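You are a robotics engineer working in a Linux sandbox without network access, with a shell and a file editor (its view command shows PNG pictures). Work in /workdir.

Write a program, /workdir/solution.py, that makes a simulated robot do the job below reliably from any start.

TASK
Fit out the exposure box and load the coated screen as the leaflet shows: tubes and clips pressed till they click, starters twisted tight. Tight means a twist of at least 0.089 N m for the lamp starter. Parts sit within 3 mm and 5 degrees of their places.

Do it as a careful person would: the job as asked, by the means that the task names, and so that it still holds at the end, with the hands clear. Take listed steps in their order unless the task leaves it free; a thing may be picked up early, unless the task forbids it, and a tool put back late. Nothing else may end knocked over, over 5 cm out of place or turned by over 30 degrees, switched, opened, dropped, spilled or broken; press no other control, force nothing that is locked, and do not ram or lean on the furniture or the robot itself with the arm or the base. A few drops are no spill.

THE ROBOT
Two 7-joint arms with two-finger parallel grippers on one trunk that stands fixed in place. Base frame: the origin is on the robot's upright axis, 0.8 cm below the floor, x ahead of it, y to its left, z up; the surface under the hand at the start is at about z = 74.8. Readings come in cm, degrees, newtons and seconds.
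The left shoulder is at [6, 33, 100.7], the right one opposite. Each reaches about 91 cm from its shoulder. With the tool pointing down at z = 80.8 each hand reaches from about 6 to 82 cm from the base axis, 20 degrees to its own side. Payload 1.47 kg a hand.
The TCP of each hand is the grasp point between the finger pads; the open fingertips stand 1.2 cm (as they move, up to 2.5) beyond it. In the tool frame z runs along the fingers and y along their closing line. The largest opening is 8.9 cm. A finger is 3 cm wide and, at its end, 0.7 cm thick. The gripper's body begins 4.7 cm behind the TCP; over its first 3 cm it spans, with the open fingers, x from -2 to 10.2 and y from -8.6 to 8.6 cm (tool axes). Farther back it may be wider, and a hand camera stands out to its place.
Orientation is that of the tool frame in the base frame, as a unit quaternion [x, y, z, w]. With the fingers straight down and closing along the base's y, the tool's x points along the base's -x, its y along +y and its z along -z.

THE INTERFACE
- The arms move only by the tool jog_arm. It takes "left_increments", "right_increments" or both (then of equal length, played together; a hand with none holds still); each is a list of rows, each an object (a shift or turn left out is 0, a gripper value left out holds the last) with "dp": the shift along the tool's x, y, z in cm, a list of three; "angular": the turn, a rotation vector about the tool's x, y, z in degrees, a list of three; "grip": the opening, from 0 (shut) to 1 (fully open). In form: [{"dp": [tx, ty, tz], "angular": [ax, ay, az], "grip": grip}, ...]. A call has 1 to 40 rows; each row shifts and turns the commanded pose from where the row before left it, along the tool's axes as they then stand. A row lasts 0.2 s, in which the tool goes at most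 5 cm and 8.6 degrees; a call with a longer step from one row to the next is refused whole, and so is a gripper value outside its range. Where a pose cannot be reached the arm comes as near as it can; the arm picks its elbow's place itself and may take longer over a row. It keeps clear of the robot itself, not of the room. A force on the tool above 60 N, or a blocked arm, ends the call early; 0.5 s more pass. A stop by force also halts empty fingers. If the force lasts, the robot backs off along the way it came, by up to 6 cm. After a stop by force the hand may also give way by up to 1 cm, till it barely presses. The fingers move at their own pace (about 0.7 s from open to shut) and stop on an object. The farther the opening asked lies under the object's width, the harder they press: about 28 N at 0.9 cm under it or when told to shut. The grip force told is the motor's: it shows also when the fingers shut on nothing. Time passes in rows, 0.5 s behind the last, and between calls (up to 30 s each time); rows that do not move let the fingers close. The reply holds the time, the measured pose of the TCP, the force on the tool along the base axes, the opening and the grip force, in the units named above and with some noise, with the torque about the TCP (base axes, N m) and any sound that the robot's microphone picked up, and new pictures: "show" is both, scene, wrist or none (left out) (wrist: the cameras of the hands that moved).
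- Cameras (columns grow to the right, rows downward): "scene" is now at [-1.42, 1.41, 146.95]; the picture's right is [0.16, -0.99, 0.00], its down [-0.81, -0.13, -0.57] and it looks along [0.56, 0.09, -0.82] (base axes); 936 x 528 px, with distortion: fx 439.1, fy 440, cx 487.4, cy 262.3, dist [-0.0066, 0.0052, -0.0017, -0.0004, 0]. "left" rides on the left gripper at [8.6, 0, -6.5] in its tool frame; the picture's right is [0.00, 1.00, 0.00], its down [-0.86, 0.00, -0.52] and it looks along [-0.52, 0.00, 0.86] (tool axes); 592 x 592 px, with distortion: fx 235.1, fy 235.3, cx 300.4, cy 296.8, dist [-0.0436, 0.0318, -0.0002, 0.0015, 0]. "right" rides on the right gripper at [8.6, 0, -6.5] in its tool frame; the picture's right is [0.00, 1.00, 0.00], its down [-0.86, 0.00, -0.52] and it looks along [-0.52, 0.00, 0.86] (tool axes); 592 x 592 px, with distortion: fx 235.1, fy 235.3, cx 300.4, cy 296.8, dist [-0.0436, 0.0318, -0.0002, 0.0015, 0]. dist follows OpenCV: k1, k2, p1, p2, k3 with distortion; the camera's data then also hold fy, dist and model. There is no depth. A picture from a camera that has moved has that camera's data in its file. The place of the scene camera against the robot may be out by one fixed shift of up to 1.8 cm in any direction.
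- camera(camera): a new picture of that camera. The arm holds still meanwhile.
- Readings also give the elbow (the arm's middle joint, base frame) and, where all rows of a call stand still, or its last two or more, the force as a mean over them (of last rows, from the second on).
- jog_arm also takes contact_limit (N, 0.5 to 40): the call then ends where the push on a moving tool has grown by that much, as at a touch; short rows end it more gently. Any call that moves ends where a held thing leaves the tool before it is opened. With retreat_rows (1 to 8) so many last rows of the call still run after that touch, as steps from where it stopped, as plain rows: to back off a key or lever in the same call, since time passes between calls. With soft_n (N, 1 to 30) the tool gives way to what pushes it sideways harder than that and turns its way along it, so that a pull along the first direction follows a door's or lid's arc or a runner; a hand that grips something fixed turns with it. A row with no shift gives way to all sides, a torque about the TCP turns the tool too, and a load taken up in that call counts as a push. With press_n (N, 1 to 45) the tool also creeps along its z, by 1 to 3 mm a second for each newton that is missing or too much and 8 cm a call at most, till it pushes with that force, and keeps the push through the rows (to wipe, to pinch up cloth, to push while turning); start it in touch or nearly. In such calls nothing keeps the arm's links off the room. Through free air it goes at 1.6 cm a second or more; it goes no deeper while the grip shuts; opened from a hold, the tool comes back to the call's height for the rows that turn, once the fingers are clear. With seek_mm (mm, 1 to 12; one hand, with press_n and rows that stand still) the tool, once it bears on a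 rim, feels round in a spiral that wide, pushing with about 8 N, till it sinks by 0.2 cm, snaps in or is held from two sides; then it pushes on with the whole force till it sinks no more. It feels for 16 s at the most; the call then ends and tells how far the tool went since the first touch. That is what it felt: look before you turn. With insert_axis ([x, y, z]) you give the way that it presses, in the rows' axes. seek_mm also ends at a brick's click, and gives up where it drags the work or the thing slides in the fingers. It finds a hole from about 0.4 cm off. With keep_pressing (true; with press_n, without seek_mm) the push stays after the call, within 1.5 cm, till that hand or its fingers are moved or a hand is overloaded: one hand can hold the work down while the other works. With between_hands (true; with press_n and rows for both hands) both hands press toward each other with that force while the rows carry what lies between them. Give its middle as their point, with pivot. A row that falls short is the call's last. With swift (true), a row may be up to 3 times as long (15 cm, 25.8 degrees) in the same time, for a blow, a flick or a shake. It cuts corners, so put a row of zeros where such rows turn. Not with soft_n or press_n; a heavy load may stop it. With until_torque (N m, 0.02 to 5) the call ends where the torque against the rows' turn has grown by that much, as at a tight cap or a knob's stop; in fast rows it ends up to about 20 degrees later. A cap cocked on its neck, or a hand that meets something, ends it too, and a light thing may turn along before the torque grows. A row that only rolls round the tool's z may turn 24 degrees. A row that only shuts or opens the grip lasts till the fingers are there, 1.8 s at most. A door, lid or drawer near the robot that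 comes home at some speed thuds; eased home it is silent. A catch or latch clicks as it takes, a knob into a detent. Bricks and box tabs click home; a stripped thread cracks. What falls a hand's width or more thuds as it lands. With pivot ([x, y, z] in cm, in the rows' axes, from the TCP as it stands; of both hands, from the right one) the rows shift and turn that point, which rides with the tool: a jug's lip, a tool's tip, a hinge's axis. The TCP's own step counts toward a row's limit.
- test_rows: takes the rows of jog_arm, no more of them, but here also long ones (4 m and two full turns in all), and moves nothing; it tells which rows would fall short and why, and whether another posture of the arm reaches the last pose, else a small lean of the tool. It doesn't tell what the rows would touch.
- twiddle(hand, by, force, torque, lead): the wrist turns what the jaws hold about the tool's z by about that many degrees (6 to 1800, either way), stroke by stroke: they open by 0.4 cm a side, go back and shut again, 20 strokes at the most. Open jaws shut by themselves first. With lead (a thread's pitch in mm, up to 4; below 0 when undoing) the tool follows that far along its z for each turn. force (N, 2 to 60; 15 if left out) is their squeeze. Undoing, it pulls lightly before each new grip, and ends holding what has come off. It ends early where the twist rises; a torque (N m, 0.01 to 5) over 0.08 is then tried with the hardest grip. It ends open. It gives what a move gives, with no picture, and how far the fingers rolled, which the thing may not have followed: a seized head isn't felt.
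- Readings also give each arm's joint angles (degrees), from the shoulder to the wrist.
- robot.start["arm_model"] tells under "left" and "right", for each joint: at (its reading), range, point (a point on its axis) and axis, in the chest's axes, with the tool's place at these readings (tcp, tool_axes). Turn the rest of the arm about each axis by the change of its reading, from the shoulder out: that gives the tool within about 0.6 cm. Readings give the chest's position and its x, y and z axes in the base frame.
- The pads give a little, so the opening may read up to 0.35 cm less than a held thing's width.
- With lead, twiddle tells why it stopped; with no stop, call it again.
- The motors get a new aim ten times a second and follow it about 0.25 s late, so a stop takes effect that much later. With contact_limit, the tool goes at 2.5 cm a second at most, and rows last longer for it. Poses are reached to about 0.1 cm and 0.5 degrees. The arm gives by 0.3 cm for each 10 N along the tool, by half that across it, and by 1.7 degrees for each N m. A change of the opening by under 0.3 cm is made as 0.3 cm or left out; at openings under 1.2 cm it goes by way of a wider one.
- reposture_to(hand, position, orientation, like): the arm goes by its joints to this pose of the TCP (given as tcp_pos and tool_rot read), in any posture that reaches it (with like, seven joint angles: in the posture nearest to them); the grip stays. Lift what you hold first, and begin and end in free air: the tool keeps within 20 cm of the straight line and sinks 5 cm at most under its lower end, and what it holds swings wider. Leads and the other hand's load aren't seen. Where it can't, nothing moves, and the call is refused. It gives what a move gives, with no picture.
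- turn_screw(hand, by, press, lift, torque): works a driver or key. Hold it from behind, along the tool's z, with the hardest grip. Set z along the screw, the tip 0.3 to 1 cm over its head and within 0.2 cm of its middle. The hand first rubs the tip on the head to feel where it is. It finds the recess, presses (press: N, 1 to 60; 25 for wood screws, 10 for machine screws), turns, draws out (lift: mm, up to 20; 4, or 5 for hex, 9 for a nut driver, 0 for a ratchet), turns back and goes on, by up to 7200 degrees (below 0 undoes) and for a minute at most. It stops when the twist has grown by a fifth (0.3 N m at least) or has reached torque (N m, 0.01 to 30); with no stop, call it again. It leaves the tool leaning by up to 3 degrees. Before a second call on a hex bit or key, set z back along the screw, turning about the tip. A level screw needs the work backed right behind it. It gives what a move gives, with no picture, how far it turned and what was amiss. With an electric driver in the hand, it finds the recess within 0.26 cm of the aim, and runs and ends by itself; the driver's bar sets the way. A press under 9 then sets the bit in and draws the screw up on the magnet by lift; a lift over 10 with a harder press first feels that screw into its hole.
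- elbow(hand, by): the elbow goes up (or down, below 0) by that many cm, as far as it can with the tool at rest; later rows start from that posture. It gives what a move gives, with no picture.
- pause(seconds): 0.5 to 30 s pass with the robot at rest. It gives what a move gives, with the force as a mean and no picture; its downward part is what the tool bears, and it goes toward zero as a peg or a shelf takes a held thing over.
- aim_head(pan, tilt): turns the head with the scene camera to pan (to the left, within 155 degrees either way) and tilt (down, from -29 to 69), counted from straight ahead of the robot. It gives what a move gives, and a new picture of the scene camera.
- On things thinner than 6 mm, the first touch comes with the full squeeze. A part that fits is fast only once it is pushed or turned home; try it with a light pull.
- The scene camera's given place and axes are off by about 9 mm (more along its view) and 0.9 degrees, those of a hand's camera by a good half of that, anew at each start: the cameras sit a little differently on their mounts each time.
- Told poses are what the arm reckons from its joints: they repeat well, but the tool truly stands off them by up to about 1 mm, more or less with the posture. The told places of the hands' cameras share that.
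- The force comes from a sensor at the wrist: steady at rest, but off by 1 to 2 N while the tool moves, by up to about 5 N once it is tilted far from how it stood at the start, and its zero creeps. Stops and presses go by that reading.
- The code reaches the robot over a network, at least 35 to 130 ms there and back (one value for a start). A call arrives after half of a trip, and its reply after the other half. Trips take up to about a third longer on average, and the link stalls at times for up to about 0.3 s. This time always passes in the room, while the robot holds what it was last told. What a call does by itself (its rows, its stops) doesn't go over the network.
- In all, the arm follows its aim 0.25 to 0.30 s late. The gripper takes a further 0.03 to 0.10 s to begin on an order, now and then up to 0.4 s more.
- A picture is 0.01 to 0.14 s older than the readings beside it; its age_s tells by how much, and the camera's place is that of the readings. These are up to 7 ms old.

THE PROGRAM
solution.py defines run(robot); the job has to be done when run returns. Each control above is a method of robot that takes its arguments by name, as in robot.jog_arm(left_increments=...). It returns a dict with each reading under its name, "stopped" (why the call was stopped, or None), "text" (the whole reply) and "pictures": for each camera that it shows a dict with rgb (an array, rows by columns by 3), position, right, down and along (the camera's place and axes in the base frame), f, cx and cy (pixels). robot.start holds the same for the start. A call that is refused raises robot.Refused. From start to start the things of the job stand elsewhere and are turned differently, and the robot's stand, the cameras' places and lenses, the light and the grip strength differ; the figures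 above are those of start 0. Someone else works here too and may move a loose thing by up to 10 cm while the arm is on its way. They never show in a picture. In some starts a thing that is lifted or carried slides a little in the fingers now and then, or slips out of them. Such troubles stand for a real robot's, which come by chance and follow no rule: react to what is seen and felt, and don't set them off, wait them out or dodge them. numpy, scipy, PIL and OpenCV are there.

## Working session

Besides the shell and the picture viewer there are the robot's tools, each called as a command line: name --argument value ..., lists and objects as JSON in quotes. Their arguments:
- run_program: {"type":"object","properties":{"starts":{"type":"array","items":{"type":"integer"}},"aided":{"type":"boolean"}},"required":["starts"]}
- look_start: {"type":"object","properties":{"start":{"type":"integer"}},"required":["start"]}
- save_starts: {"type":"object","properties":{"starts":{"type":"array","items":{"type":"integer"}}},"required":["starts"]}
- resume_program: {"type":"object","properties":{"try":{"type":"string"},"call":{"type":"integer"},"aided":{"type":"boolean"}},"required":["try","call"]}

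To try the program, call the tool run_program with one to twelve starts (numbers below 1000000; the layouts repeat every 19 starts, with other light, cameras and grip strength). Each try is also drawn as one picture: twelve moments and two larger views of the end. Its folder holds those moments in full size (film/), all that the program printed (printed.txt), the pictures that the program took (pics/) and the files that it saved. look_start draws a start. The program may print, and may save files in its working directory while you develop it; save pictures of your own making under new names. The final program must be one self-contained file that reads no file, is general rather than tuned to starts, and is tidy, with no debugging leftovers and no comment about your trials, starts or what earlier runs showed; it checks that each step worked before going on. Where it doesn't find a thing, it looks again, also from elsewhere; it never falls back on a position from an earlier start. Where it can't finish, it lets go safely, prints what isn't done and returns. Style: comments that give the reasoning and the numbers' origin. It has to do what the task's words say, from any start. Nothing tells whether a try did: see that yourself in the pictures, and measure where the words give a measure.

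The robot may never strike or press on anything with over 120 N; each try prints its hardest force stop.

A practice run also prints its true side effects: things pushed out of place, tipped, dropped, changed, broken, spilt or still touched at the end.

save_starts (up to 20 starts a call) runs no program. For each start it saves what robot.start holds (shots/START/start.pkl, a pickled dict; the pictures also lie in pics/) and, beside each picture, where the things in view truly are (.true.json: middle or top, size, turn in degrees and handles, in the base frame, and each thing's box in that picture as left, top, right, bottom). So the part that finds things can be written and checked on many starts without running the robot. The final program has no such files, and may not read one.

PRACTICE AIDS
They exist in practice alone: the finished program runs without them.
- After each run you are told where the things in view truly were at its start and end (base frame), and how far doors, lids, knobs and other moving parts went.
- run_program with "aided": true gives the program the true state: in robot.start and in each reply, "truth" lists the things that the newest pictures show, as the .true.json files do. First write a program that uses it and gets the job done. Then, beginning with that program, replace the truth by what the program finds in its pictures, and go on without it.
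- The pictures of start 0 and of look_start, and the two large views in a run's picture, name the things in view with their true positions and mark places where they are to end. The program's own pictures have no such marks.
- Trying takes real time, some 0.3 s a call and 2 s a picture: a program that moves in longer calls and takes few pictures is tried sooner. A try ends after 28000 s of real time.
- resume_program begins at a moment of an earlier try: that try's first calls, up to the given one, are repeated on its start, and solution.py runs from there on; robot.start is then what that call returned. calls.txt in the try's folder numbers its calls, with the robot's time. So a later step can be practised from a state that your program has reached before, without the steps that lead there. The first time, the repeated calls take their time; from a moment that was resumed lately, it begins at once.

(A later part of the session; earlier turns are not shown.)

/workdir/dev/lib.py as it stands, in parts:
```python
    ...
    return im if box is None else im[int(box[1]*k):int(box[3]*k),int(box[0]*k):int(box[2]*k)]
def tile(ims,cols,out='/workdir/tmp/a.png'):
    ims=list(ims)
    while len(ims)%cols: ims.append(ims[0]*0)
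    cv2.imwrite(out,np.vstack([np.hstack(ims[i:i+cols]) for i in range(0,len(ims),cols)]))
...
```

run_program --starts '[176,177,178,179,180,181,182,183,184,185,186,187]'

```text
start 176: the program ran to its end; ended at 1493 s after 897 calls; force stops 0; side effects: none; picture: runs/060_start176/film.png
truly, at the start (base frame, cm): exposure box middle [59.7, 11.4, 77.5], turned 167.0 degrees; acrylic pane middle [64.9, 55.7, 75.7], turned -103.0 degrees; coated screen middle [91.5, 50.2, 75.3], turned -110.0 degrees; pressure pad middle [71.0, -33.6, 76.9], turned -45.0 degrees; steel weight middle [58.8, -12.4, 77.3], turned 75.0 degrees; steel weight middle [57.2, -18.4, 77.3], turned -89.0 degrees; lamp tube middle [35.3, -17.2, 75.5], turned -105.0 degrees; lamp tube middle [39.8, -18.3, 75.5], turned -105.0 degrees; lamp tube middle [44.4, -19.5, 75.5], turned -105.0 degrees; lamp starter middle [53.1, -9.9, 76.0], turned 75.0 degrees; lamp starter middle [52.5, -16.1, 75.2], turned 72.0 degrees; lamp starter middle [50.4, -20.4, 76.0], turned 75.0 degrees; pane clip middle [48.9, -26.1, 75.1], turned 75.0 degrees; pane clip middle [36.8, -32.6, 75.0], turned -79.0 degrees; pane clip middle [54.1, -28.0, 75.1], turned -4.0 degrees; pane clip middle [53.6, -33.8, 75.1], turned 75.0 degrees
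truly, at the end (base frame, cm): exposure box middle [59.7, 11.4, 77.5], turned 167.0 degrees; acrylic pane middle [59.6, 11.4, 81.3], turned 167.0 degrees; coated screen middle [59.7, 11.3, 81.4], turned 167.0 degrees; pressure pad middle [59.6, 11.4, 83.2], turned -13.0 degrees; steel weight middle [67.5, 9.5, 86.6], turned 92.0 degrees; steel weight middle [51.9, 13.3, 86.6], turned -58.0 degrees; lamp tube middle [64.0, 16.7, 76.7], turned -13.0 degrees; lamp tube middle [61.2, 4.7, 76.7], turned -13.0 degrees; lamp tube middle [62.6, 10.7, 76.7], turned -13.0 degrees; lamp starter middle [46.4, 8.1, 77.4], turned 11.0 degrees; lamp starter middle [49.2, 20.2, 77.4], turned 47.0 degrees; pane clip middle [73.4, 21.7, 81.2], turned 122.0 degrees; pane clip middle [51.9, 26.6, 81.2], turned -35.0 degrees; pane clip middle [67.5, -3.9, 81.2], turned 27.0 degrees; pane clip middle [46.0, 1.1, 81.2], turned 118.0 degrees
Looking again, since the lamp starter is not where it was.
Looking again, since the pressure pad slipped out of the fingers.
All parts are fitted.

start 177: the program ran to its end; ended at 1683 s after 1004 calls; force stops 0; side effects: none; picture: runs/060_start177/film.png
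truly, at the start (base frame, cm): exposure box middle [54.8, 21.5, 78.8], turned -93.0 degrees; acrylic pane middle [51.7, 62.2, 77.1], turned 85.0 degrees; coated screen middle [82.8, 67.4, 76.6], turned 57.0 degrees; pressure pad middle [77.9, -20.8, 78.3], turned -50.0 degrees; steel weight middle [62.0, -3.9, 78.7], turned 84.0 degrees; steel weight middle [61.2, -11.8, 78.7], turned 84.0 degrees; lamp tube middle [39.5, -12.2, 76.8], turned -96.0 degrees; lamp tube middle [44.1, -12.7, 76.8], turned -96.0 degrees; lamp tube middle [48.8, -13.1, 76.8], turned -96.0 degrees; lamp starter middle [55.9, -2.3, 77.3], turned 84.0 degrees; lamp starter middle [57.0, -6.6, 76.6], turned 79.0 degrees; lamp starter middle [56.5, -10.9, 76.6], turned 93.0 degrees; pane clip middle [54.6, -17.3, 76.5], turned 45.0 degrees; pane clip middle [47.1, -27.6, 76.4], turned -58.0 degrees; pane clip middle [60.8, -19.5, 76.5], turned 84.0 degrees; pane clip middle [57.4, -34.4, 75.9], turned -96.0 degrees
truly, at the end (base frame, cm): exposure box middle [54.8, 21.5, 78.8], turned -94.0 degrees; acrylic pane middle [54.8, 21.5, 82.7], turned 86.0 degrees; coated screen middle [54.7, 21.5, 82.7], turned -94.0 degrees; pressure pad middle [54.6, 21.5, 84.6], turned 87.0 degrees; steel weight middle [54.2, 13.6, 87.9], turned 96.0 degrees; steel weight middle [55.2, 29.5, 87.9], turned 129.0 degrees; lamp tube middle [61.2, 24.1, 78.1], turned -94.0 degrees; lamp tube middle [48.8, 24.9, 78.1], turned -94.0 degrees; lamp starter middle [47.9, 9.7, 78.8], turned 51.0 degrees; lamp starter middle [60.3, 8.9, 78.8], turned 8.0 degrees; pane clip middle [67.2, 9.7, 82.6], turned 71.0 degrees; pane clip middle [42.4, 33.3, 82.6], turned -56.0 degrees; pane clip middle [68.6, 31.7, 82.6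], turned 110.0 degrees; pane clip middle [41.1, 11.3, 82.6], turned -41.0 degrees
All parts are fitted.

start 178: the program ran to its end; ended at 1322 s after 789 calls; force stops 0; side effects: none; picture: runs/060_start178/film.png
truly, at the start (base frame, cm): exposure box middle [56.5, 11.4, 77.5], turned -90.0 degrees; acrylic pane middle [47.2, 51.3, 75.8], turned -87.0 degrees; coated screen middle [70.1, 52.5, 75.3], turned -87.0 degrees; pressure pad middle [71.7, -22.1, 77.0], turned -90.0 degrees; steel weight middle [61.7, -11.6, 77.4], turned 90.0 degrees; steel weight middle [62.4, -22.0, 77.4], turned 140.0 degrees; lamp tube middle [40.1, -22.1, 75.5], turned -90.0 degrees; lamp tube middle [44.8, -22.1, 75.5], turned -90.0 degrees; lamp tube middle [49.5, -22.1, 75.5], turned -90.0 degrees; lamp starter middle [36.3, -26.6, 75.3], turned 90.0 degrees; lamp starter middle [55.5, -16.0, 76.0], turned 90.0 degrees; lamp starter middle [55.5, -21.4, 76.0], turned 90.0 degrees; pane clip middle [55.9, -11.1, 75.2], turned -62.0 degrees; pane clip middle [52.6, -37.0, 74.9], turned -70.0 degrees; pane clip middle [63.7, -31.5, 75.2], turned 9.0 degrees; pane clip middle [72.4, -43.0, 74.6], turned -145.0 degrees
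truly, at the end (base frame, cm): exposure box middle [56.4, 11.4, 77.5], turned -90.0 degrees; acrylic pane middle [56.5, 11.5, 81.4], turned -90.0 degrees; coated screen middle [56.5, 11.6, 81.4], turned 90.0 degrees; pressure pad middle [56.4, 11.5, 83.3], turned -90.0 degrees; steel weight middle [56.5, 19.3, 86.6], turned 120.0 degrees; steel weight middle [56.5, 3.5, 86.6], turned 155.0 degrees; lamp tube middle [62.7, 14.4, 76.7], turned -90.0 degrees; lamp tube middle [50.3, 14.5, 76.7], turned -90.0 degrees; lamp starter middle [62.6, -0.8, 77.4], turned -9.0 degrees; lamp starter middle [56.4, -0.8, 77.4], turned 75.0 degrees; lamp starter middle [50.2, -0.7, 77.4], turned 75.0 degrees; pane clip middle [69.6, 22.4, 81.3], turned -61.0 degrees; pane clip middle [43.4, 22.5, 81.3], turned -81.0 degrees; pane clip middle [43.3, 0.5, 81.3], turned 54.0 degrees; pane clip middle [69.5, 0.4, 81.3], turned -99.0 degrees; pane board middle [56.5, 51.8, 73.9], turned -87.0 degrees
Looking again, since the pane clip is not where it was.
All parts are fitted.

start 179: the program ran to its end; ended at 1143 s after 742 calls; force stops 0; side effects: none; picture: runs/060_start179/film.png
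truly, at the start (base frame, cm): exposure box middle [50.6, 17.7, 78.8], turned -92.0 degrees; acrylic pane middle [46.4, 55.2, 77.1], turned -93.0 degrees; coated screen middle [74.1, 55.6, 76.6], turned -62.0 degrees; pressure pad middle [76.7, -21.7, 78.1], turned -109.0 degrees; steel weight middle [63.7, -10.1, 78.7], turned 130.0 degrees; steel weight middle [58.5, -16.6, 78.7], turned 86.0 degrees; lamp tube middle [36.7, -17.4, 76.8], turned -94.0 degrees; lamp tube middle [41.4, -17.7, 76.8], turned -94.0 degrees; lamp tube middle [46.1, -18.1, 76.8], turned -94.0 degrees; lamp starter middle [41.9, -4.0, 76.6], turned -9.0 degrees; lamp starter middle [52.6, -12.5, 77.3], turned 86.0 degrees; lamp starter middle [52.1, -17.9, 77.3], turned 86.0 degrees; pane clip middle [51.7, -23.8, 76.5], turned 86.0 degrees; pane clip middle [51.3, -32.1, 76.5], turned -51.0 degrees; pane clip middle [63.3, -24.5, 76.5], turned 41.0 degrees; pane clip middle [57.4, -32.7, 76.5], turned 123.0 degrees
truly, at the end (base frame, cm): exposure box middle [50.5, 17.7, 78.8], turned -92.0 degrees; acrylic pane middle [50.4, 17.7, 82.7], turned -92.0 degrees; coated screen middle [50.5, 17.7, 82.7], turned -92.0 degrees; pressure pad middle [50.4, 17.7, 84.6], turned -92.0 degrees; steel weight middle [50.2, 9.8, 87.9], turned 158.0 degrees; steel weight middle [50.7, 25.6, 87.9], turned 129.0 degrees; lamp tube middle [44.5, 20.9, 78.0], turned -92.0 degrees; lamp tube middle [56.9, 20.4, 78.0], turned -92.0 degrees; lamp starter middle [56.3, 5.2, 78.7], turned 9.0 degrees; lamp starter middle [43.9, 5.7, 78.7], turned 53.0 degrees; lamp starter middle [50.1, 5.5, 78.7], turned 69.0 degrees; pane clip middle [64.1, 28.2, 82.6], turned 127.0 degrees; pane clip middle [37.0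, 7.2, 82.6], turned 6.0 degrees; pane clip middle [37.9, 29.2, 82.6], turned 37.0 degrees; pane clip middle [63.2, 6.2, 82.6], turned 142.0 degrees; pane board middle [55.8, 54.6, 75.2], turned -93.0 degrees
All parts are fitted.

start 180: the program ran to its end; ended at 1465 s after 914 calls; force stops 0; side effects: none; picture: runs/060_start180/film.png
truly, at the start (base frame, cm): exposure box middle [49.8, 25.2, 77.3], turned -75.0 degrees; acrylic pane middle [34.3, 64.1, 75.5], turned -76.0 degrees; coated screen middle [60.9, 75.9, 75.1], turned -40.0 degrees; pressure pad middle [81.8, -3.1, 76.6], turned -23.0 degrees; steel weight middle [60.7, 2.3, 77.1], turned 101.0 degrees; steel weight middle [61.0, -4.2, 77.1], turned -170.0 degrees; lamp tube middle [41.4, -12.1, 75.3], turned -79.0 degrees; lamp tube middle [46.0, -11.2, 75.3], turned -79.0 degrees; lamp tube middle [50.6, -10.3, 75.3], turned -79.0 degrees; lamp starter middle [54.4, 2.1, 75.8], turned 101.0 degrees; lamp starter middle [53.0, -3.7, 75.1], turned 15.0 degrees; lamp starter middle [56.4, -8.5, 75.8], turned 101.0 degrees; pane clip middle [57.5, -14.3, 74.9], turned 101.0 degrees; pane clip middle [50.0, -25.6, 74.7], turned -154.0 degrees; pane clip middle [65.0, -12.3, 74.9], turned 34.0 degrees; pane clip middle [66.9, -27.8, 74.3], turned -44.0 degrees
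truly, at the end (base frame, cm): exposure box middle [49.8, 25.2, 77.3], turned -75.0 degrees; acrylic pane middle [49.8, 25.2, 81.1], turned -75.0 degrees; coated screen middle [49.8, 25.2, 81.2], turned -75.0 degrees; pressure pad middle [49.8, 25.3, 83.0], turned -75.0 degrees; steel weight middle [51.9, 17.5, 86.4], turned 116.0 degrees; steel weight middle [47.8, 33.0, 86.4], turned -141.0 degrees; lamp tube middle [55.0, 29.8, 76.5], turned -75.0 degrees; lamp tube middle [43.0, 26.5, 76.5], turned -75.0 degrees; lamp starter middle [58.9, 15.1, 77.2], turned -69.0 degrees; lamp starter middle [46.9, 11.9, 77.2], turned 86.0 degrees; pane clip middle [65.3, 18.0, 81.1], turned 100.0 degrees; pane clip middle [59.5, 39.3, 81.1], turned -170.0 degrees; pane clip middle [34.2, 32.5, 81.1], turned 109.0 degrees; pane clip middle [40.0, 11.2, 81.1], turned 17.0 degrees; pane board middle [43.4, 66.3, 73.7], turned -76.0 degrees
Looking again, since the starter has slid in the fingers.
All parts are fitted.

start 181: the program ran to its end; ended at 1597 s after 965 calls; force stops 0; side effects: none; picture: runs/060_start181/film.png
truly, at the start (base frame, cm): exposure box middle [51.5, 25.8, 78.7], turned -83.0 degrees; acrylic pane middle [40.5, 65.8, 76.9], turned -87.0 degrees; coated screen middle [71.7, 68.6, 76.5], turned -169.0 degrees; pressure pad middle [72.7, -8.7, 78.2], turned -87.0 degrees; steel weight middle [62.2, 1.3, 78.5], turned 93.0 degrees; steel weight middle [62.6, -6.7, 78.5], turned 93.0 degrees; lamp tube middle [41.1, -10.3, 76.7], turned -87.0 degrees; lamp tube middle [45.8, -10.1, 76.7], turned -87.0 degrees; lamp tube middle [50.5, -9.8, 76.7], turned -87.0 degrees; lamp starter middle [57.1, 6.9, 75.8], turned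 -149.0 degrees; lamp starter middle [56.9, -3.7, 76.4], turned 101.0 degrees; lamp starter middle [56.5, -8.8, 77.2], turned 93.0 degrees; pane clip middle [57.3, -15.7, 76.3], turned -50.0 degrees; pane clip middle [60.3, -23.3, 76.3], turned 171.0 degrees; pane clip middle [63.3, -14.4, 76.3], turned 93.0 degrees; pane clip middle [71.4, -31.8, 75.7], turned 154.0 degrees
truly, at the end (base frame, cm): exposure box middle [51.4, 25.7, 78.7], turned -83.0 degrees; acrylic pane middle [51.4, 25.7, 82.5], turned -83.0 degrees; coated screen middle [51.4, 25.6, 82.6], turned 97.0 degrees; pressure pad middle [51.3, 25.6, 84.4], turned -83.0 degrees; steel weight middle [52.3, 17.7, 87.8], turned 130.0 degrees; steel weight middle [50.5, 33.5, 87.8], turned 127.0 degrees; lamp tube middle [57.2, 29.4, 77.9], turned -83.0 degrees; lamp tube middle [44.8, 27.9, 77.9], turned -83.0 degrees; lamp starter middle [58.9, 14.3, 78.6], turned 156.0 degrees; lamp starter middle [46.6, 12.8, 78.6], turned 71.0 degrees; pane clip middle [63.1, 38.1, 82.5], turned 1.0 degrees; pane clip middle [39.6, 13.2, 82.5], turned -151.0 degrees; pane clip middle [65.6, 16.3, 82.5], turned 118.0 degrees; pane clip middle [37.1, 35.1, 82.5], turned -155.0 degrees; pane board middle [49.9, 66.3, 75.1], turned -87.0 degrees
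Looking again, since the lamp starter is not where it was.
All parts are fitted.

start 182: the program ran to its end; ended at 1473 s after 896 calls; force stops 0; side effects: none; picture: runs/060_start182/film.png
truly, at the start (base frame, cm): exposure box middle [46.9, 26.7, 77.0], turned -76.0 degrees; acrylic pane middle [30.6, 61.9, 75.2], turned -75.0 degrees; coated screen middle [52.8, 67.8, 74.8], turned -75.0 degrees; pressure pad middle [79.0, -3.4, 76.4], turned -111.0 degrees; steel weight middle [58.9, 7.9, 76.8], turned -173.0 degrees; steel weight middle [61.8, -3.0, 76.8], turned 104.0 degrees; lamp tube middle [41.5, -10.9, 75.0], turned -76.0 degrees; lamp tube middle [46.0, -9.7, 75.0], turned -76.0 degrees; lamp tube middle [50.6, -8.5, 75.0], turned -76.0 degrees; lamp starter middle [53.5, 4.1, 75.5], turned 104.0 degrees; lamp starter middle [53.0, -2.0, 74.8], turned 22.0 degrees; lamp starter middle [56.2, -6.3, 75.5], turned 104.0 degrees; pane clip middle [66.3, -11.7, 74.6], turned -157.0 degrees; pane clip middle [47.7, -24.6, 74.4], turned 69.0 degrees; pane clip middle [60.2, -17.4, 74.6], turned 69.0 degrees; pane clip middle [67.7, -31.2, 74.0], turned -167.0 degrees
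truly, at the end (base frame, cm): exposure box middle [46.8, 26.4, 77.0], turned -75.0 degrees; acrylic pane middle [46.7, 26.4, 80.8], turned -75.0 degrees; coated screen middle [46.8, 26.4, 80.9], turned 105.0 degrees; pressure pad middle [46.8, 26.4, 82.7], turned -75.0 degrees; steel weight middle [48.9, 18.8, 86.1], turned -143.0 degrees; steel weight middle [44.7, 34.1, 86.1], turned 135.0 degrees; lamp tube middle [52.0, 30.9, 76.2], turned -75.0 degrees; lamp tube middle [40.0, 27.7, 76.2], turned -75.0 degrees; lamp starter middle [49.9, 14.6, 76.9], turned 75.0 degrees; lamp starter middle [55.9, 16.2, 76.9], turned -69.0 degrees; lamp starter middle [43.9, 13.0, 76.9], turned 89.0 degrees; pane clip middle [31.3, 33.7, 80.8], turned -71.0 degrees; pane clip middle [56.6, 40.4, 80.8], turned 79.0 degrees; pane clip middle [62.3, 19.2, 80.8], turned 128.0 degrees; pane clip middle [36.9, 12.4, 80.8], turned -100.0 degrees; pane board middle [39.7, 64.3, 73.4], turned -75.0 degrees
All parts are fitted.

start 183: the program ran to its end; ended at 1089 s after 696 calls; force stops 0; side effects: none; picture: runs/060_start183/film.png
truly, at the start (base frame, cm): exposure box middle [55.0, 1.0, 78.5], turned 171.0 degrees; acrylic pane middle [51.3, 47.0, 76.7], turned -98.0 degrees; coated screen middle [82.5, 39.3, 76.3], turned 165.0 degrees; pressure pad middle [66.7, -39.1, 77.9], turned 65.0 degrees; steel weight middle [53.2, -19.8, 78.3], turned 80.0 degrees; steel weight middle [51.9, -27.7, 78.3], turned 80.0 degrees; lamp tube middle [30.1, -26.5, 76.5], turned -100.0 degrees; lamp tube middle [34.8, -27.3, 76.5], turned -100.0 degrees; lamp tube middle [39.4, -28.1, 76.5], turned -100.0 degrees; lamp starter middle [47.3, -17.8, 77.0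], turned 80.0 degrees; lamp starter middle [46.4, -23.1, 77.0], turned 80.0 degrees; lamp starter middle [45.5, -28.4, 77.0], turned 80.0 degrees; pane clip middle [44.5, -34.2, 76.1], turned 80.0 degrees; pane clip middle [43.4, -40.4, 76.1], turned 80.0 degrees; pane clip middle [55.1, -35.0, 76.1], turned -80.0 degrees; pane clip middle [53.3, -44.4, 76.1], turned -15.0 degrees
truly, at the end (base frame, cm): exposure box middle [55.0, 0.9, 78.5], turned 171.0 degrees; acrylic pane middle [55.0, 1.0, 82.3], turned -9.0 degrees; coated screen middle [55.1, 1.0, 82.4], turned 171.0 degrees; pressure pad middle [55.1, 1.1, 84.2], turned -9.0 degrees; steel weight middle [63.0, -0.2, 87.6], turned 101.0 degrees; steel weight middle [47.3, 2.4, 87.6], turned 116.0 degrees; lamp tube middle [57.0, -5.7, 77.7], turned -9.0 degrees; lamp tube middle [58.9, 6.6, 77.7], turned -9.0 degrees; lamp tube middle [58.0, 0.5, 77.7], turned -9.0 degrees; lamp starter middle [43.9, 9.0, 78.4], turned 56.0 degrees; lamp starter middle [42.0, -3.3, 78.4], turned 71.0 degrees; pane clip middle [67.9, 12.1, 82.3], turned 177.0 degrees; pane clip middle [46.2, 15.6, 82.3], turned 147.0 degrees; pane clip middle [42.1, -10.3, 82.3], turned -44.0 degrees; pane clip middle [63.8, -13.7, 82.3], turned 21.0 degrees; lamp board middle [46.5, -29.3, 75.4], turned -100.0 degrees
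All parts are fitted.

start 184: the program ran to its end; ended at 1414 s after 900 calls; force stops 0; side effects: none; picture: runs/060_start184/film.png
truly, at the start (base frame, cm): exposure box middle [62.2, 8.9, 77.0], turned -99.0 degrees; acrylic pane middle [55.5, 50.0, 75.2], turned -98.0 degrees; coated screen middle [81.3, 48.7, 74.8], turned 91.0 degrees; pressure pad middle [77.5, -33.5, 76.4], turned 51.0 degrees; steel weight middle [68.8, -14.3, 76.8], turned -22.0 degrees; steel weight middle [60.9, -24.2, 76.8], turned 83.0 degrees; lamp tube middle [39.2, -23.8, 75.0], turned -97.0 degrees; lamp tube middle [43.8, -24.4, 75.0], turned -97.0 degrees; lamp tube middle [48.5, -25.1, 75.0], turned -97.0 degrees; lamp starter middle [57.4, -36.9, 74.7], turned 120.0 degrees; lamp starter middle [55.3, -19.8, 75.5], turned 83.0 degrees; lamp starter middle [55.9, -24.7, 74.7], turned 105.0 degrees; pane clip middle [53.8, -31.0, 74.6], turned 83.0 degrees; pane clip middle [47.0, -38.9, 74.6], turned -16.0 degrees; pane clip middle [60.2, -31.8, 74.6], turned 83.0 degrees; pane clip middle [60.7, -46.9, 74.0], turned 74.0 degrees
truly, at the end (base frame, cm): exposure box middle [62.2, 8.9, 77.0], turned -99.0 degrees; acrylic pane middle [62.2, 8.9, 80.8], turned -99.0 degrees; coated screen middle [62.3, 8.9, 80.9], turned -99.0 degrees; pressure pad middle [62.3, 8.9, 82.7], turned 80.0 degrees; steel weight middle [60.9, 1.1, 86.1], turned -1.0 degrees; steel weight middle [63.5, 16.8, 86.1], turned 148.0 degrees; lamp tube middle [68.8, 10.9, 76.2], turned -99.0 degrees; lamp tube middle [62.7, 11.9, 76.2], turned -99.0 degrees; lamp tube middle [56.5, 12.9, 76.2], turned -99.0 degrees; lamp starter middle [54.1, -2.1, 76.9], turned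 -2.0 degrees; pane clip middle [73.3, -4.0, 80.7], turned 12.0 degrees; pane clip middle [51.0, 21.9, 80.7], turned 140.0 degrees; pane clip middle [47.5, 0.2, 80.7], turned 103.0 degrees; pane clip middle [76.9, 17.7, 80.7], turned 152.0 degrees
All parts are fitted.

start 185: the program ran to its end; ended at 1063 s after 689 calls; force stops 0; side effects: none; picture: runs/060_start185/film.png
truly, at the start (base frame, cm): exposure box middle [57.6, 32.6, 78.4], turned -84.0 degrees; acrylic pane middle [44.7, 72.0, 76.6], turned -87.0 degrees; coated screen middle [75.4, 78.4, 76.2], turned -13.0 degrees; pressure pad middle [83.9, 0.1, 77.8], turned 180.0 degrees; steel weight middle [65.3, 8.8, 78.2], turned 94.0 degrees; steel weight middle [65.8, 0.8, 78.2], turned 94.0 degrees; lamp tube middle [44.4, -3.1, 76.4], turned -86.0 degrees; lamp tube middle [49.1, -2.8, 76.4], turned -86.0 degrees; lamp tube middle [53.8, -2.5, 76.4], turned -86.0 degrees; lamp starter middle [59.1, 9.4, 76.9], turned 94.0 degrees; lamp starter middle [59.4, 4.0, 76.9], turned 94.0 degrees; lamp starter middle [59.7, -1.4, 76.9], turned 94.0 degrees; pane clip middle [60.1, -7.3, 76.0], turned 94.0 degrees; pane clip middle [57.6, -17.0, 75.9], turned 151.0 degrees; pane clip middle [66.6, -6.9, 76.0], turned 94.0 degrees; pane clip middle [68.2, -12.3, 76.0], turned 151.0 degrees
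truly, at the end (base frame, cm): exposure box middle [57.5, 32.6, 78.4], turned -84.0 degrees; acrylic pane middle [57.6, 32.7, 82.2], turned 96.0 degrees; coated screen middle [57.6, 32.7, 82.3], turned -84.0 degrees; pressure pad middle [57.6, 32.7, 84.1], turned 96.0 degrees; steel weight middle [58.4, 24.6, 87.5], turned 100.0 degrees; steel weight middle [56.7, 40.5, 87.5], turned 129.0 degrees; lamp tube middle [63.4, 36.2, 77.6], turned -84.0 degrees; lamp tube middle [51.0, 34.9, 77.6], turned -84.0 degrees; lamp starter middle [52.6, 19.8, 78.3], turned 69.0 degrees; lamp starter middle [64.9, 21.1, 78.3], turned 54.0 degrees; pane clip middle [43.4, 42.2, 82.2], turned 144.0 degrees; pane clip middle [69.4, 44.8, 82.2], turned 127.0 degrees; pane clip middle [71.6, 23.0, 82.2], turned 113.0 degrees; pane clip middle [45.6, 20.3, 82.2], turned -173.0 degrees; pane board middle [54.1, 72.5, 74.8], turned -87.0 degrees
All parts are fitted.

start 186: the program ran to its end; ended at 1548 s after 936 calls; force stops 0; side effects: none; picture: runs/060_start186/film.png
truly, at the start (base frame, cm): exposure box middle [59.1, 12.1, 77.1], turned -3.0 degrees; acrylic pane middle [50.8, 54.1, 75.3], turned 93.0 degrees; coated screen middle [73.9, 45.9, 74.9], turned -91.0 degrees; pressure pad middle [77.1, -30.0, 76.5], turned -93.0 degrees; steel weight middle [66.0, -9.1, 76.7], turned -131.0 degrees; steel weight middle [61.3, -22.2, 76.9], turned 88.0 degrees; lamp tube middle [39.5, -23.9, 75.1], turned -92.0 degrees; lamp tube middle [44.2, -24.1, 75.1], turned -92.0 degrees; lamp tube middle [48.9, -24.3, 75.1], turned -92.0 degrees; lamp starter middle [59.9, -30.2, 74.8], turned 80.0 degrees; lamp starter middle [55.2, -18.4, 75.6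], turned 88.0 degrees; lamp starter middle [55.7, -25.4, 74.8], turned 81.0 degrees; pane clip middle [54.8, -29.7, 74.7], turned 88.0 degrees; pane clip middle [54.5, -36.0, 74.7], turned 88.0 degrees; pane clip middle [65.9, -33.1, 74.7], turned 9.0 degrees; pane clip middle [67.4, -42.2, 74.1], turned 24.0 degrees
truly, at the end (base frame, cm): exposure box middle [58.8, 12.0, 77.1], turned -3.0 degrees; acrylic pane middle [58.8, 12.0, 80.9], turned -2.0 degrees; coated screen middle [58.8, 12.0, 81.0], turned 178.0 degrees; pressure pad middle [58.8, 12.0, 82.8], turned -2.0 degrees; steel weight middle [66.9, 11.7, 86.2], turned -162.0 degrees; steel weight middle [50.8, 12.3, 86.2], turned 116.0 degrees; lamp tube middle [56.1, 18.3, 76.3], turned -3.0 degrees; lamp tube middle [55.8, 12.1, 76.3], turned -3.0 degrees; lamp tube middle [55.5, 5.9, 76.3], turned 177.0 degrees; lamp starter middle [71.3, 17.6, 77.0], turned -56.0 degrees; pane clip middle [70.4, 24.6, 80.9], turned 82.0 degrees; pane clip middle [47.2, -0.6, 80.9], turned 129.0 degrees; pane clip middle [69.2, -1.6, 80.9], turned -1.0 degrees; pane clip middle [48.4, 25.6, 80.9], turned 138.0 degrees
All parts are fitted.

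start 187: the program ran to its end; ended at 1111 s after 694 calls; force stops 0; side effects: none; picture: runs/060_start187/film.png
truly, at the start (base frame, cm): exposure box middle [46.4, 29.3, 77.5], turned -3.0 degrees; acrylic pane middle [36.9, 66.5, 75.7], turned -86.0 degrees; coated screen middle [59.9, 68.3, 75.3], turned -86.0 degrees; pressure pad middle [74.7, -4.9, 76.9], turned 55.0 degrees; steel weight middle [57.2, 9.8, 77.0], turned 89.0 degrees; steel weight middle [58.2, -1.5, 77.3], turned -178.0 degrees; lamp tube middle [35.7, -8.1, 75.4], turned -84.0 degrees; lamp tube middle [40.3, -7.7, 75.4], turned -84.0 degrees; lamp tube middle [45.0, -7.2, 75.4], turned -84.0 degrees; lamp starter middle [49.9, 4.8, 76.0], turned 96.0 degrees; lamp starter middle [50.4, -0.6, 76.0], turned 96.0 degrees; lamp starter middle [51.0, -6.0, 76.0], turned 96.0 degrees; pane clip middle [51.5, -11.8, 75.1], turned 96.0 degrees; pane clip middle [56.6, -19.2, 75.1], turned -169.0 degrees; pane clip middle [58.0, -11.2, 75.1], turned 96.0 degrees; pane clip middle [62.4, -27.6, 74.5], turned -100.0 degrees
truly, at the end (base frame, cm): exposure box middle [46.4, 29.4, 77.5], turned -2.0 degrees; acrylic pane middle [46.3, 29.3, 81.3], turned 178.0 degrees; coated screen middle [46.4, 29.3, 81.4], turned 178.0 degrees; pressure pad middle [46.4, 29.3, 83.2], turned -2.0 degrees; steel weight middle [38.4, 29.6, 86.6], turned 129.0 degrees; steel weight middle [54.4, 29.1, 86.6], turned -150.0 degrees; lamp tube middle [43.7, 35.7, 76.7], turned -2.0 degrees; lamp tube middle [43.4, 29.5, 76.7], turned -2.0 degrees; lamp tube middle [43.1, 23.3, 76.7], turned 178.0 degrees; lamp starter middle [58.8, 35.0, 77.4], turned 108.0 degrees; pane clip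 middle [56.8, 15.8, 81.2], turned 124.0 degrees; pane clip middle [36.0, 42.9, 81.2], turned 144.0 degrees; pane clip middle [57.9, 42.0, 81.2], turned 153.0 degrees; pane clip middle [34.8, 16.7, 81.2], turned -44.0 degrees; pane board middle [46.3, 67.2, 73.9], turned -86.0 degrees
All parts are fitted.
```

```bash
cd /workdir
cat > tmp/chk060.py <<'E'
import numpy as np
D={176:("59.7 11.4 77.5 167;59.6 11.4 81.3 167;59.7 11.3 81.4 167;59.6 11.4 83.2 -13","67.5 9.5 86.6;51.9 13.3 86.6","73.4 21.7 81.2;51.9 26.6 81.2;67.5 -3.9 81.2;46.0 1.1 81.2","64.0 16.7 76.7;61.2 4.7 76.7;62.6 10.7 76.7","46.4 8.1 77.4;49.2 20.2 77.4"),
177:("54.8 21.5 78.8 -94;54.8 21.5 82.7 86;54.7 21.5 82.7 -94;54.6 21.5 84.6 87","54.2 13.6 87.9;55.2 29.5 87.9","67.2 9.7 82.6;42.4 33.3 82.6;68.6 31.7 82.6;41.1 11.3 82.6","61.2 24.1 78.1;48.8 24.9 78.1","47.9 9.7 78.8;60.3 8.9 78.8"),
178:("56.4 11.4 77.5 -90;56.5 11.5 81.4 -90;56.5 11.6 81.4 90;56.4 11.5 83.3 -90","56.5 19.3 86.6;56.5 3.5 86.6","69.6 22.4 81.3;43.4 22.5 81.3;43.3 .5 81.3;69.5 .4 81.3","62.7 14.4 76.7;50.3 14.5 76.7","62.6 -.8 77.4;56.4 -.8 77.4;50.2 -.7 77.4"),
179:("50.5 17.7 78.8 -92;50.4 17.7 82.7 -92;50.5 17.7 82.7 -92;50.4 17.7 84.6 -92","50.2 9.8 87.9;50.7 25.6 87.9","64.1 28.2 82.6;37.0 7.2 82.6;37.9 29.2 82.6;63.2 6.2 82.6","44.5 20.9 78.0;56.9 20.4 78.0","56.3 5.2 78.7;43.9 5.7 78.7;50.1 5.5 78.7"),
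180:("49.8 25.2 77.3 -75;49.8 25.2 81.1 -75;49.8 25.2 81.2 -75;49.8 25.3 83.0 -75","51.9 17.5 86.4;47.8 33.0 86.4","65.3 18.0 81.1;59.5 39.3 81.1;34.2 32.5 81.1;40.0 11.2 81.1","55.0 29.8 76.5;43.0 26.5 76.5","58.9 15.1 77.2;46.9 11.9 77.2"),
181:("51.4 25.7 78.7 -83;51.4 25.7 82.5 -83;51.4 25.6 82.6 97;51.3 25.6 84.4 -83","52.3 17.7 87.8;50.5 33.5 87.8","63.1 38.1 82.5;39.6 13.2 82.5;65.6 16.3 82.5;37.1 35.1 82.5","57.2 29.4 77.9;44.8 27.9 77.9","58.9 14.3 78.6;46.6 12.8 78.6"),
182:("46.8 26.4 77.0 -75;46.7 26.4 80.8 -75;46.8 26.4 80.9 105;46.8 26.4 82.7 -75","48.9 18.8 86.1;44.7 34.1 86.1","31.3 33.7 80.8;56.6 40.4 80.8;62.3 19.2 80.8;36.9 12.4 80.8","52.0 30.9 76.2;40.0 27.7 76.2","49.9 14.6 76.9;55.9 16.2 76.9;43.9 13.0 76.9"),
183:("55.0 .9 78.5 171;55.0 1.0 82.3 -9;55.1 1.0 82.4 171;55.1 1.1 84.2 -9","63.0 -.2 87.6;47.3 2.4 87.6","67.9 12.1 82.3;46.2 15.6 82.3;42.1 -10.3 82.3;63.8 -13.7 82.3","57.0 -5.7 77.7;58.9 6.6 77.7;58.0 .5 77.7","43.9 9.0 78.4;42.0 -3.3 78.4"),
184:("62.2 8.9 77.0 -99;62.2 8.9 80.8 -99;62.3 8.9 80.9 -99;62.3 8.9 82.7 80","60.9 1.1 86.1;63.5 16.8 86.1","73.3 -4.0 80.7;51.0 21.9 80.7;47.5 .2 80.7;76.9 17.7 80.7","68.8 10.9 76.2;62.7 11.9 76.2;56.5 12.9 76.2","54.1 -2.1 76.9"),
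185:("57.5 32.6 78.4 -84;57.6 32.7 82.2 96;57.6 32.7 82.3 -84;57.6 32.7 84.1 96","58.4 24.6 87.5;56.7 40.5 87.5","43.4 42.2 82.2;69.4 44.8 82.2;71.6 23.0 82.2;45.6 20.3 82.2","63.4 36.2 77.6;51.0 34.9 77.6","52.6 19.8 78.3;64.9 21.1 78.3"),
186:("58.8 12.0 77.1 -3;58.8 12.0 80.9 -2;58.8 12.0 81.0 178;58.8 12.0 82.8 -2","66.9 11.7 86.2;50.8 12.3 86.2","70.4 24.6 80.9;47.2 -.6 80.9;69.2 -1.6 80.9;48.4 25.6 80.9","56.1 18.3 76.3;55.8 12.1 76.3;55.5 5.9 76.3","71.3 17.6 77.0"),
187:("46.4 29.4 77.5 -2;46.3 29.3 81.3 178;46.4 29.3 81.4 178;46.4 29.3 83.2 -2","38.4 29.6 86.6;54.4 29.1 86.6","56.8 15.8 81.2;36.0 42.9 81.2;57.9 42.0 81.2;34.8 16.7 81.2","43.7 35.7 76.7;43.4 29.5 76.7;43.1 23.3 76.7","58.8 35.0 77.4")}
E
sed -n '/^A=lambda/,$p' tmp/chk053.py >> tmp/chk060.py; python3 tmp/chk060.py
python3 - <<'E'
import cv2,glob,numpy as np
I=[]
for s in range(176,188):
    im=cv2.imread(sorted(glob.glob(f'runs/060_start{s}/film/11_*.png'))[0]); h,w=im.shape[:2]
    c=cv2.resize(im[int(.1*h):int(.8*h),int(.22*w):int(.78*w)],(480,338),interpolation=cv2.INTER_AREA)
    cv2.putText(c,str(s),(4,18),0,.6,(0,255,255),2); I.append(c)
cv2.imwrite('tmp/a.png',np.vstack([np.hstack(I[k:k+3]) for k in range(0,12,3)]))
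E
cmp solution.py runs/060_start187/solution.py && echo "final file = the one tried"
```

```text
176 pane/screen/pad [0.1 0.1 0.1] deg 0.0 weight 0.10 z+9.1 clip 0.07 z+3.7 tube 0.07 z-0.8 starter 0.02 z-0.1
177 pane/screen/pad [0.  0.1 0.2] deg 1.0 weight 0.14 z+9.1 clip 0.06 z+3.8 tube 0.03 z-0.7 starter 0.07 z+0.0
178 pane/screen/pad [0.14 0.22 0.1 ] deg 0.0 weight 0.16 z+9.1 clip 0.08 z+3.8 tube 0.12 z-0.8 starter 0.09 z-0.1
179 pane/screen/pad [0.1 0.  0.1] deg 0.0 weight 0.14 z+9.1 clip 0.09 z+3.8 tube 0.11 z-0.8 starter 0.10 z-0.1
180 pane/screen/pad [0.  0.  0.1] deg 0.0 weight 0.11 z+9.1 clip 0.13 z+3.8 tube 0.09 z-0.8 starter 0.13 z-0.1
181 pane/screen/pad [0.   0.1  0.14] deg 0.0 weight 0.15 z+9.1 clip 0.09 z+3.8 tube 0.11 z-0.8 starter 0.09 z-0.1
182 pane/screen/pad [0.1 0.  0. ] deg 0.0 weight 0.14 z+9.1 clip 0.07 z+3.8 tube 0.04 z-0.8 starter 0.05 z-0.1
183 pane/screen/pad [0.1  0.14 0.22] deg 0.0 weight 0.32 z+9.1 clip 0.06 z+3.8 tube 0.08 z-0.8 starter 0.07 z-0.1
184 pane/screen/pad [0.  0.1 0.1] deg 1.0 weight 0.10 z+9.1 clip 0.09 z+3.7 tube 0.08 z-0.8 starter 0.04 z-0.1
185 pane/screen/pad [0.14 0.14 0.14] deg 0.0 weight 0.10 z+9.1 clip 0.07 z+3.8 tube 0.06 z-0.8 starter 0.05 z-0.1
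186 pane/screen/pad [0. 0. 0.] deg 1.0 weight 0.13 z+9.1 clip 0.02 z+3.8 tube 0.05 z-0.8 starter 0.05 z-0.1
187 pane/screen/pad [0.14 0.1  0.1 ] deg 0.0 weight 0.15 z+9.1 clip 0.10 z+3.7 tube 0.05 z-0.8 starter 0.09 z-0.1
final file = the one tried
```

View /workdir/tmp/a.png

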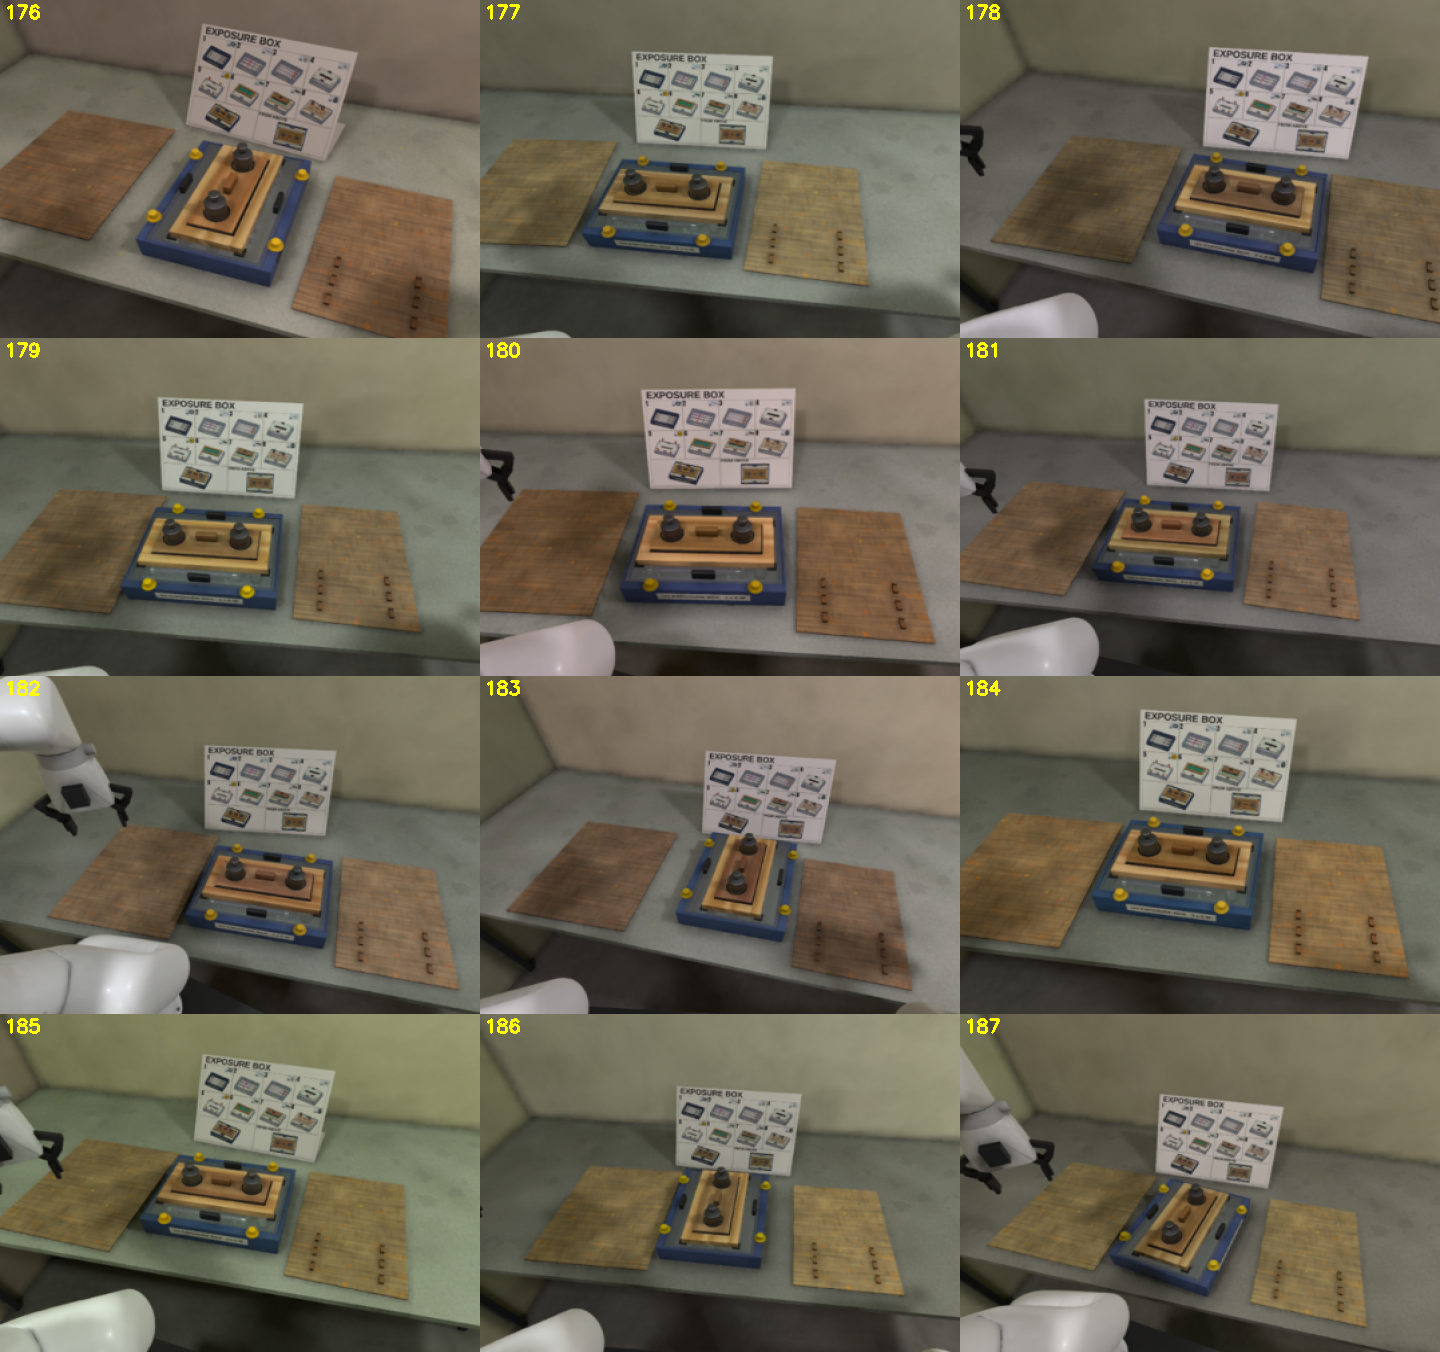

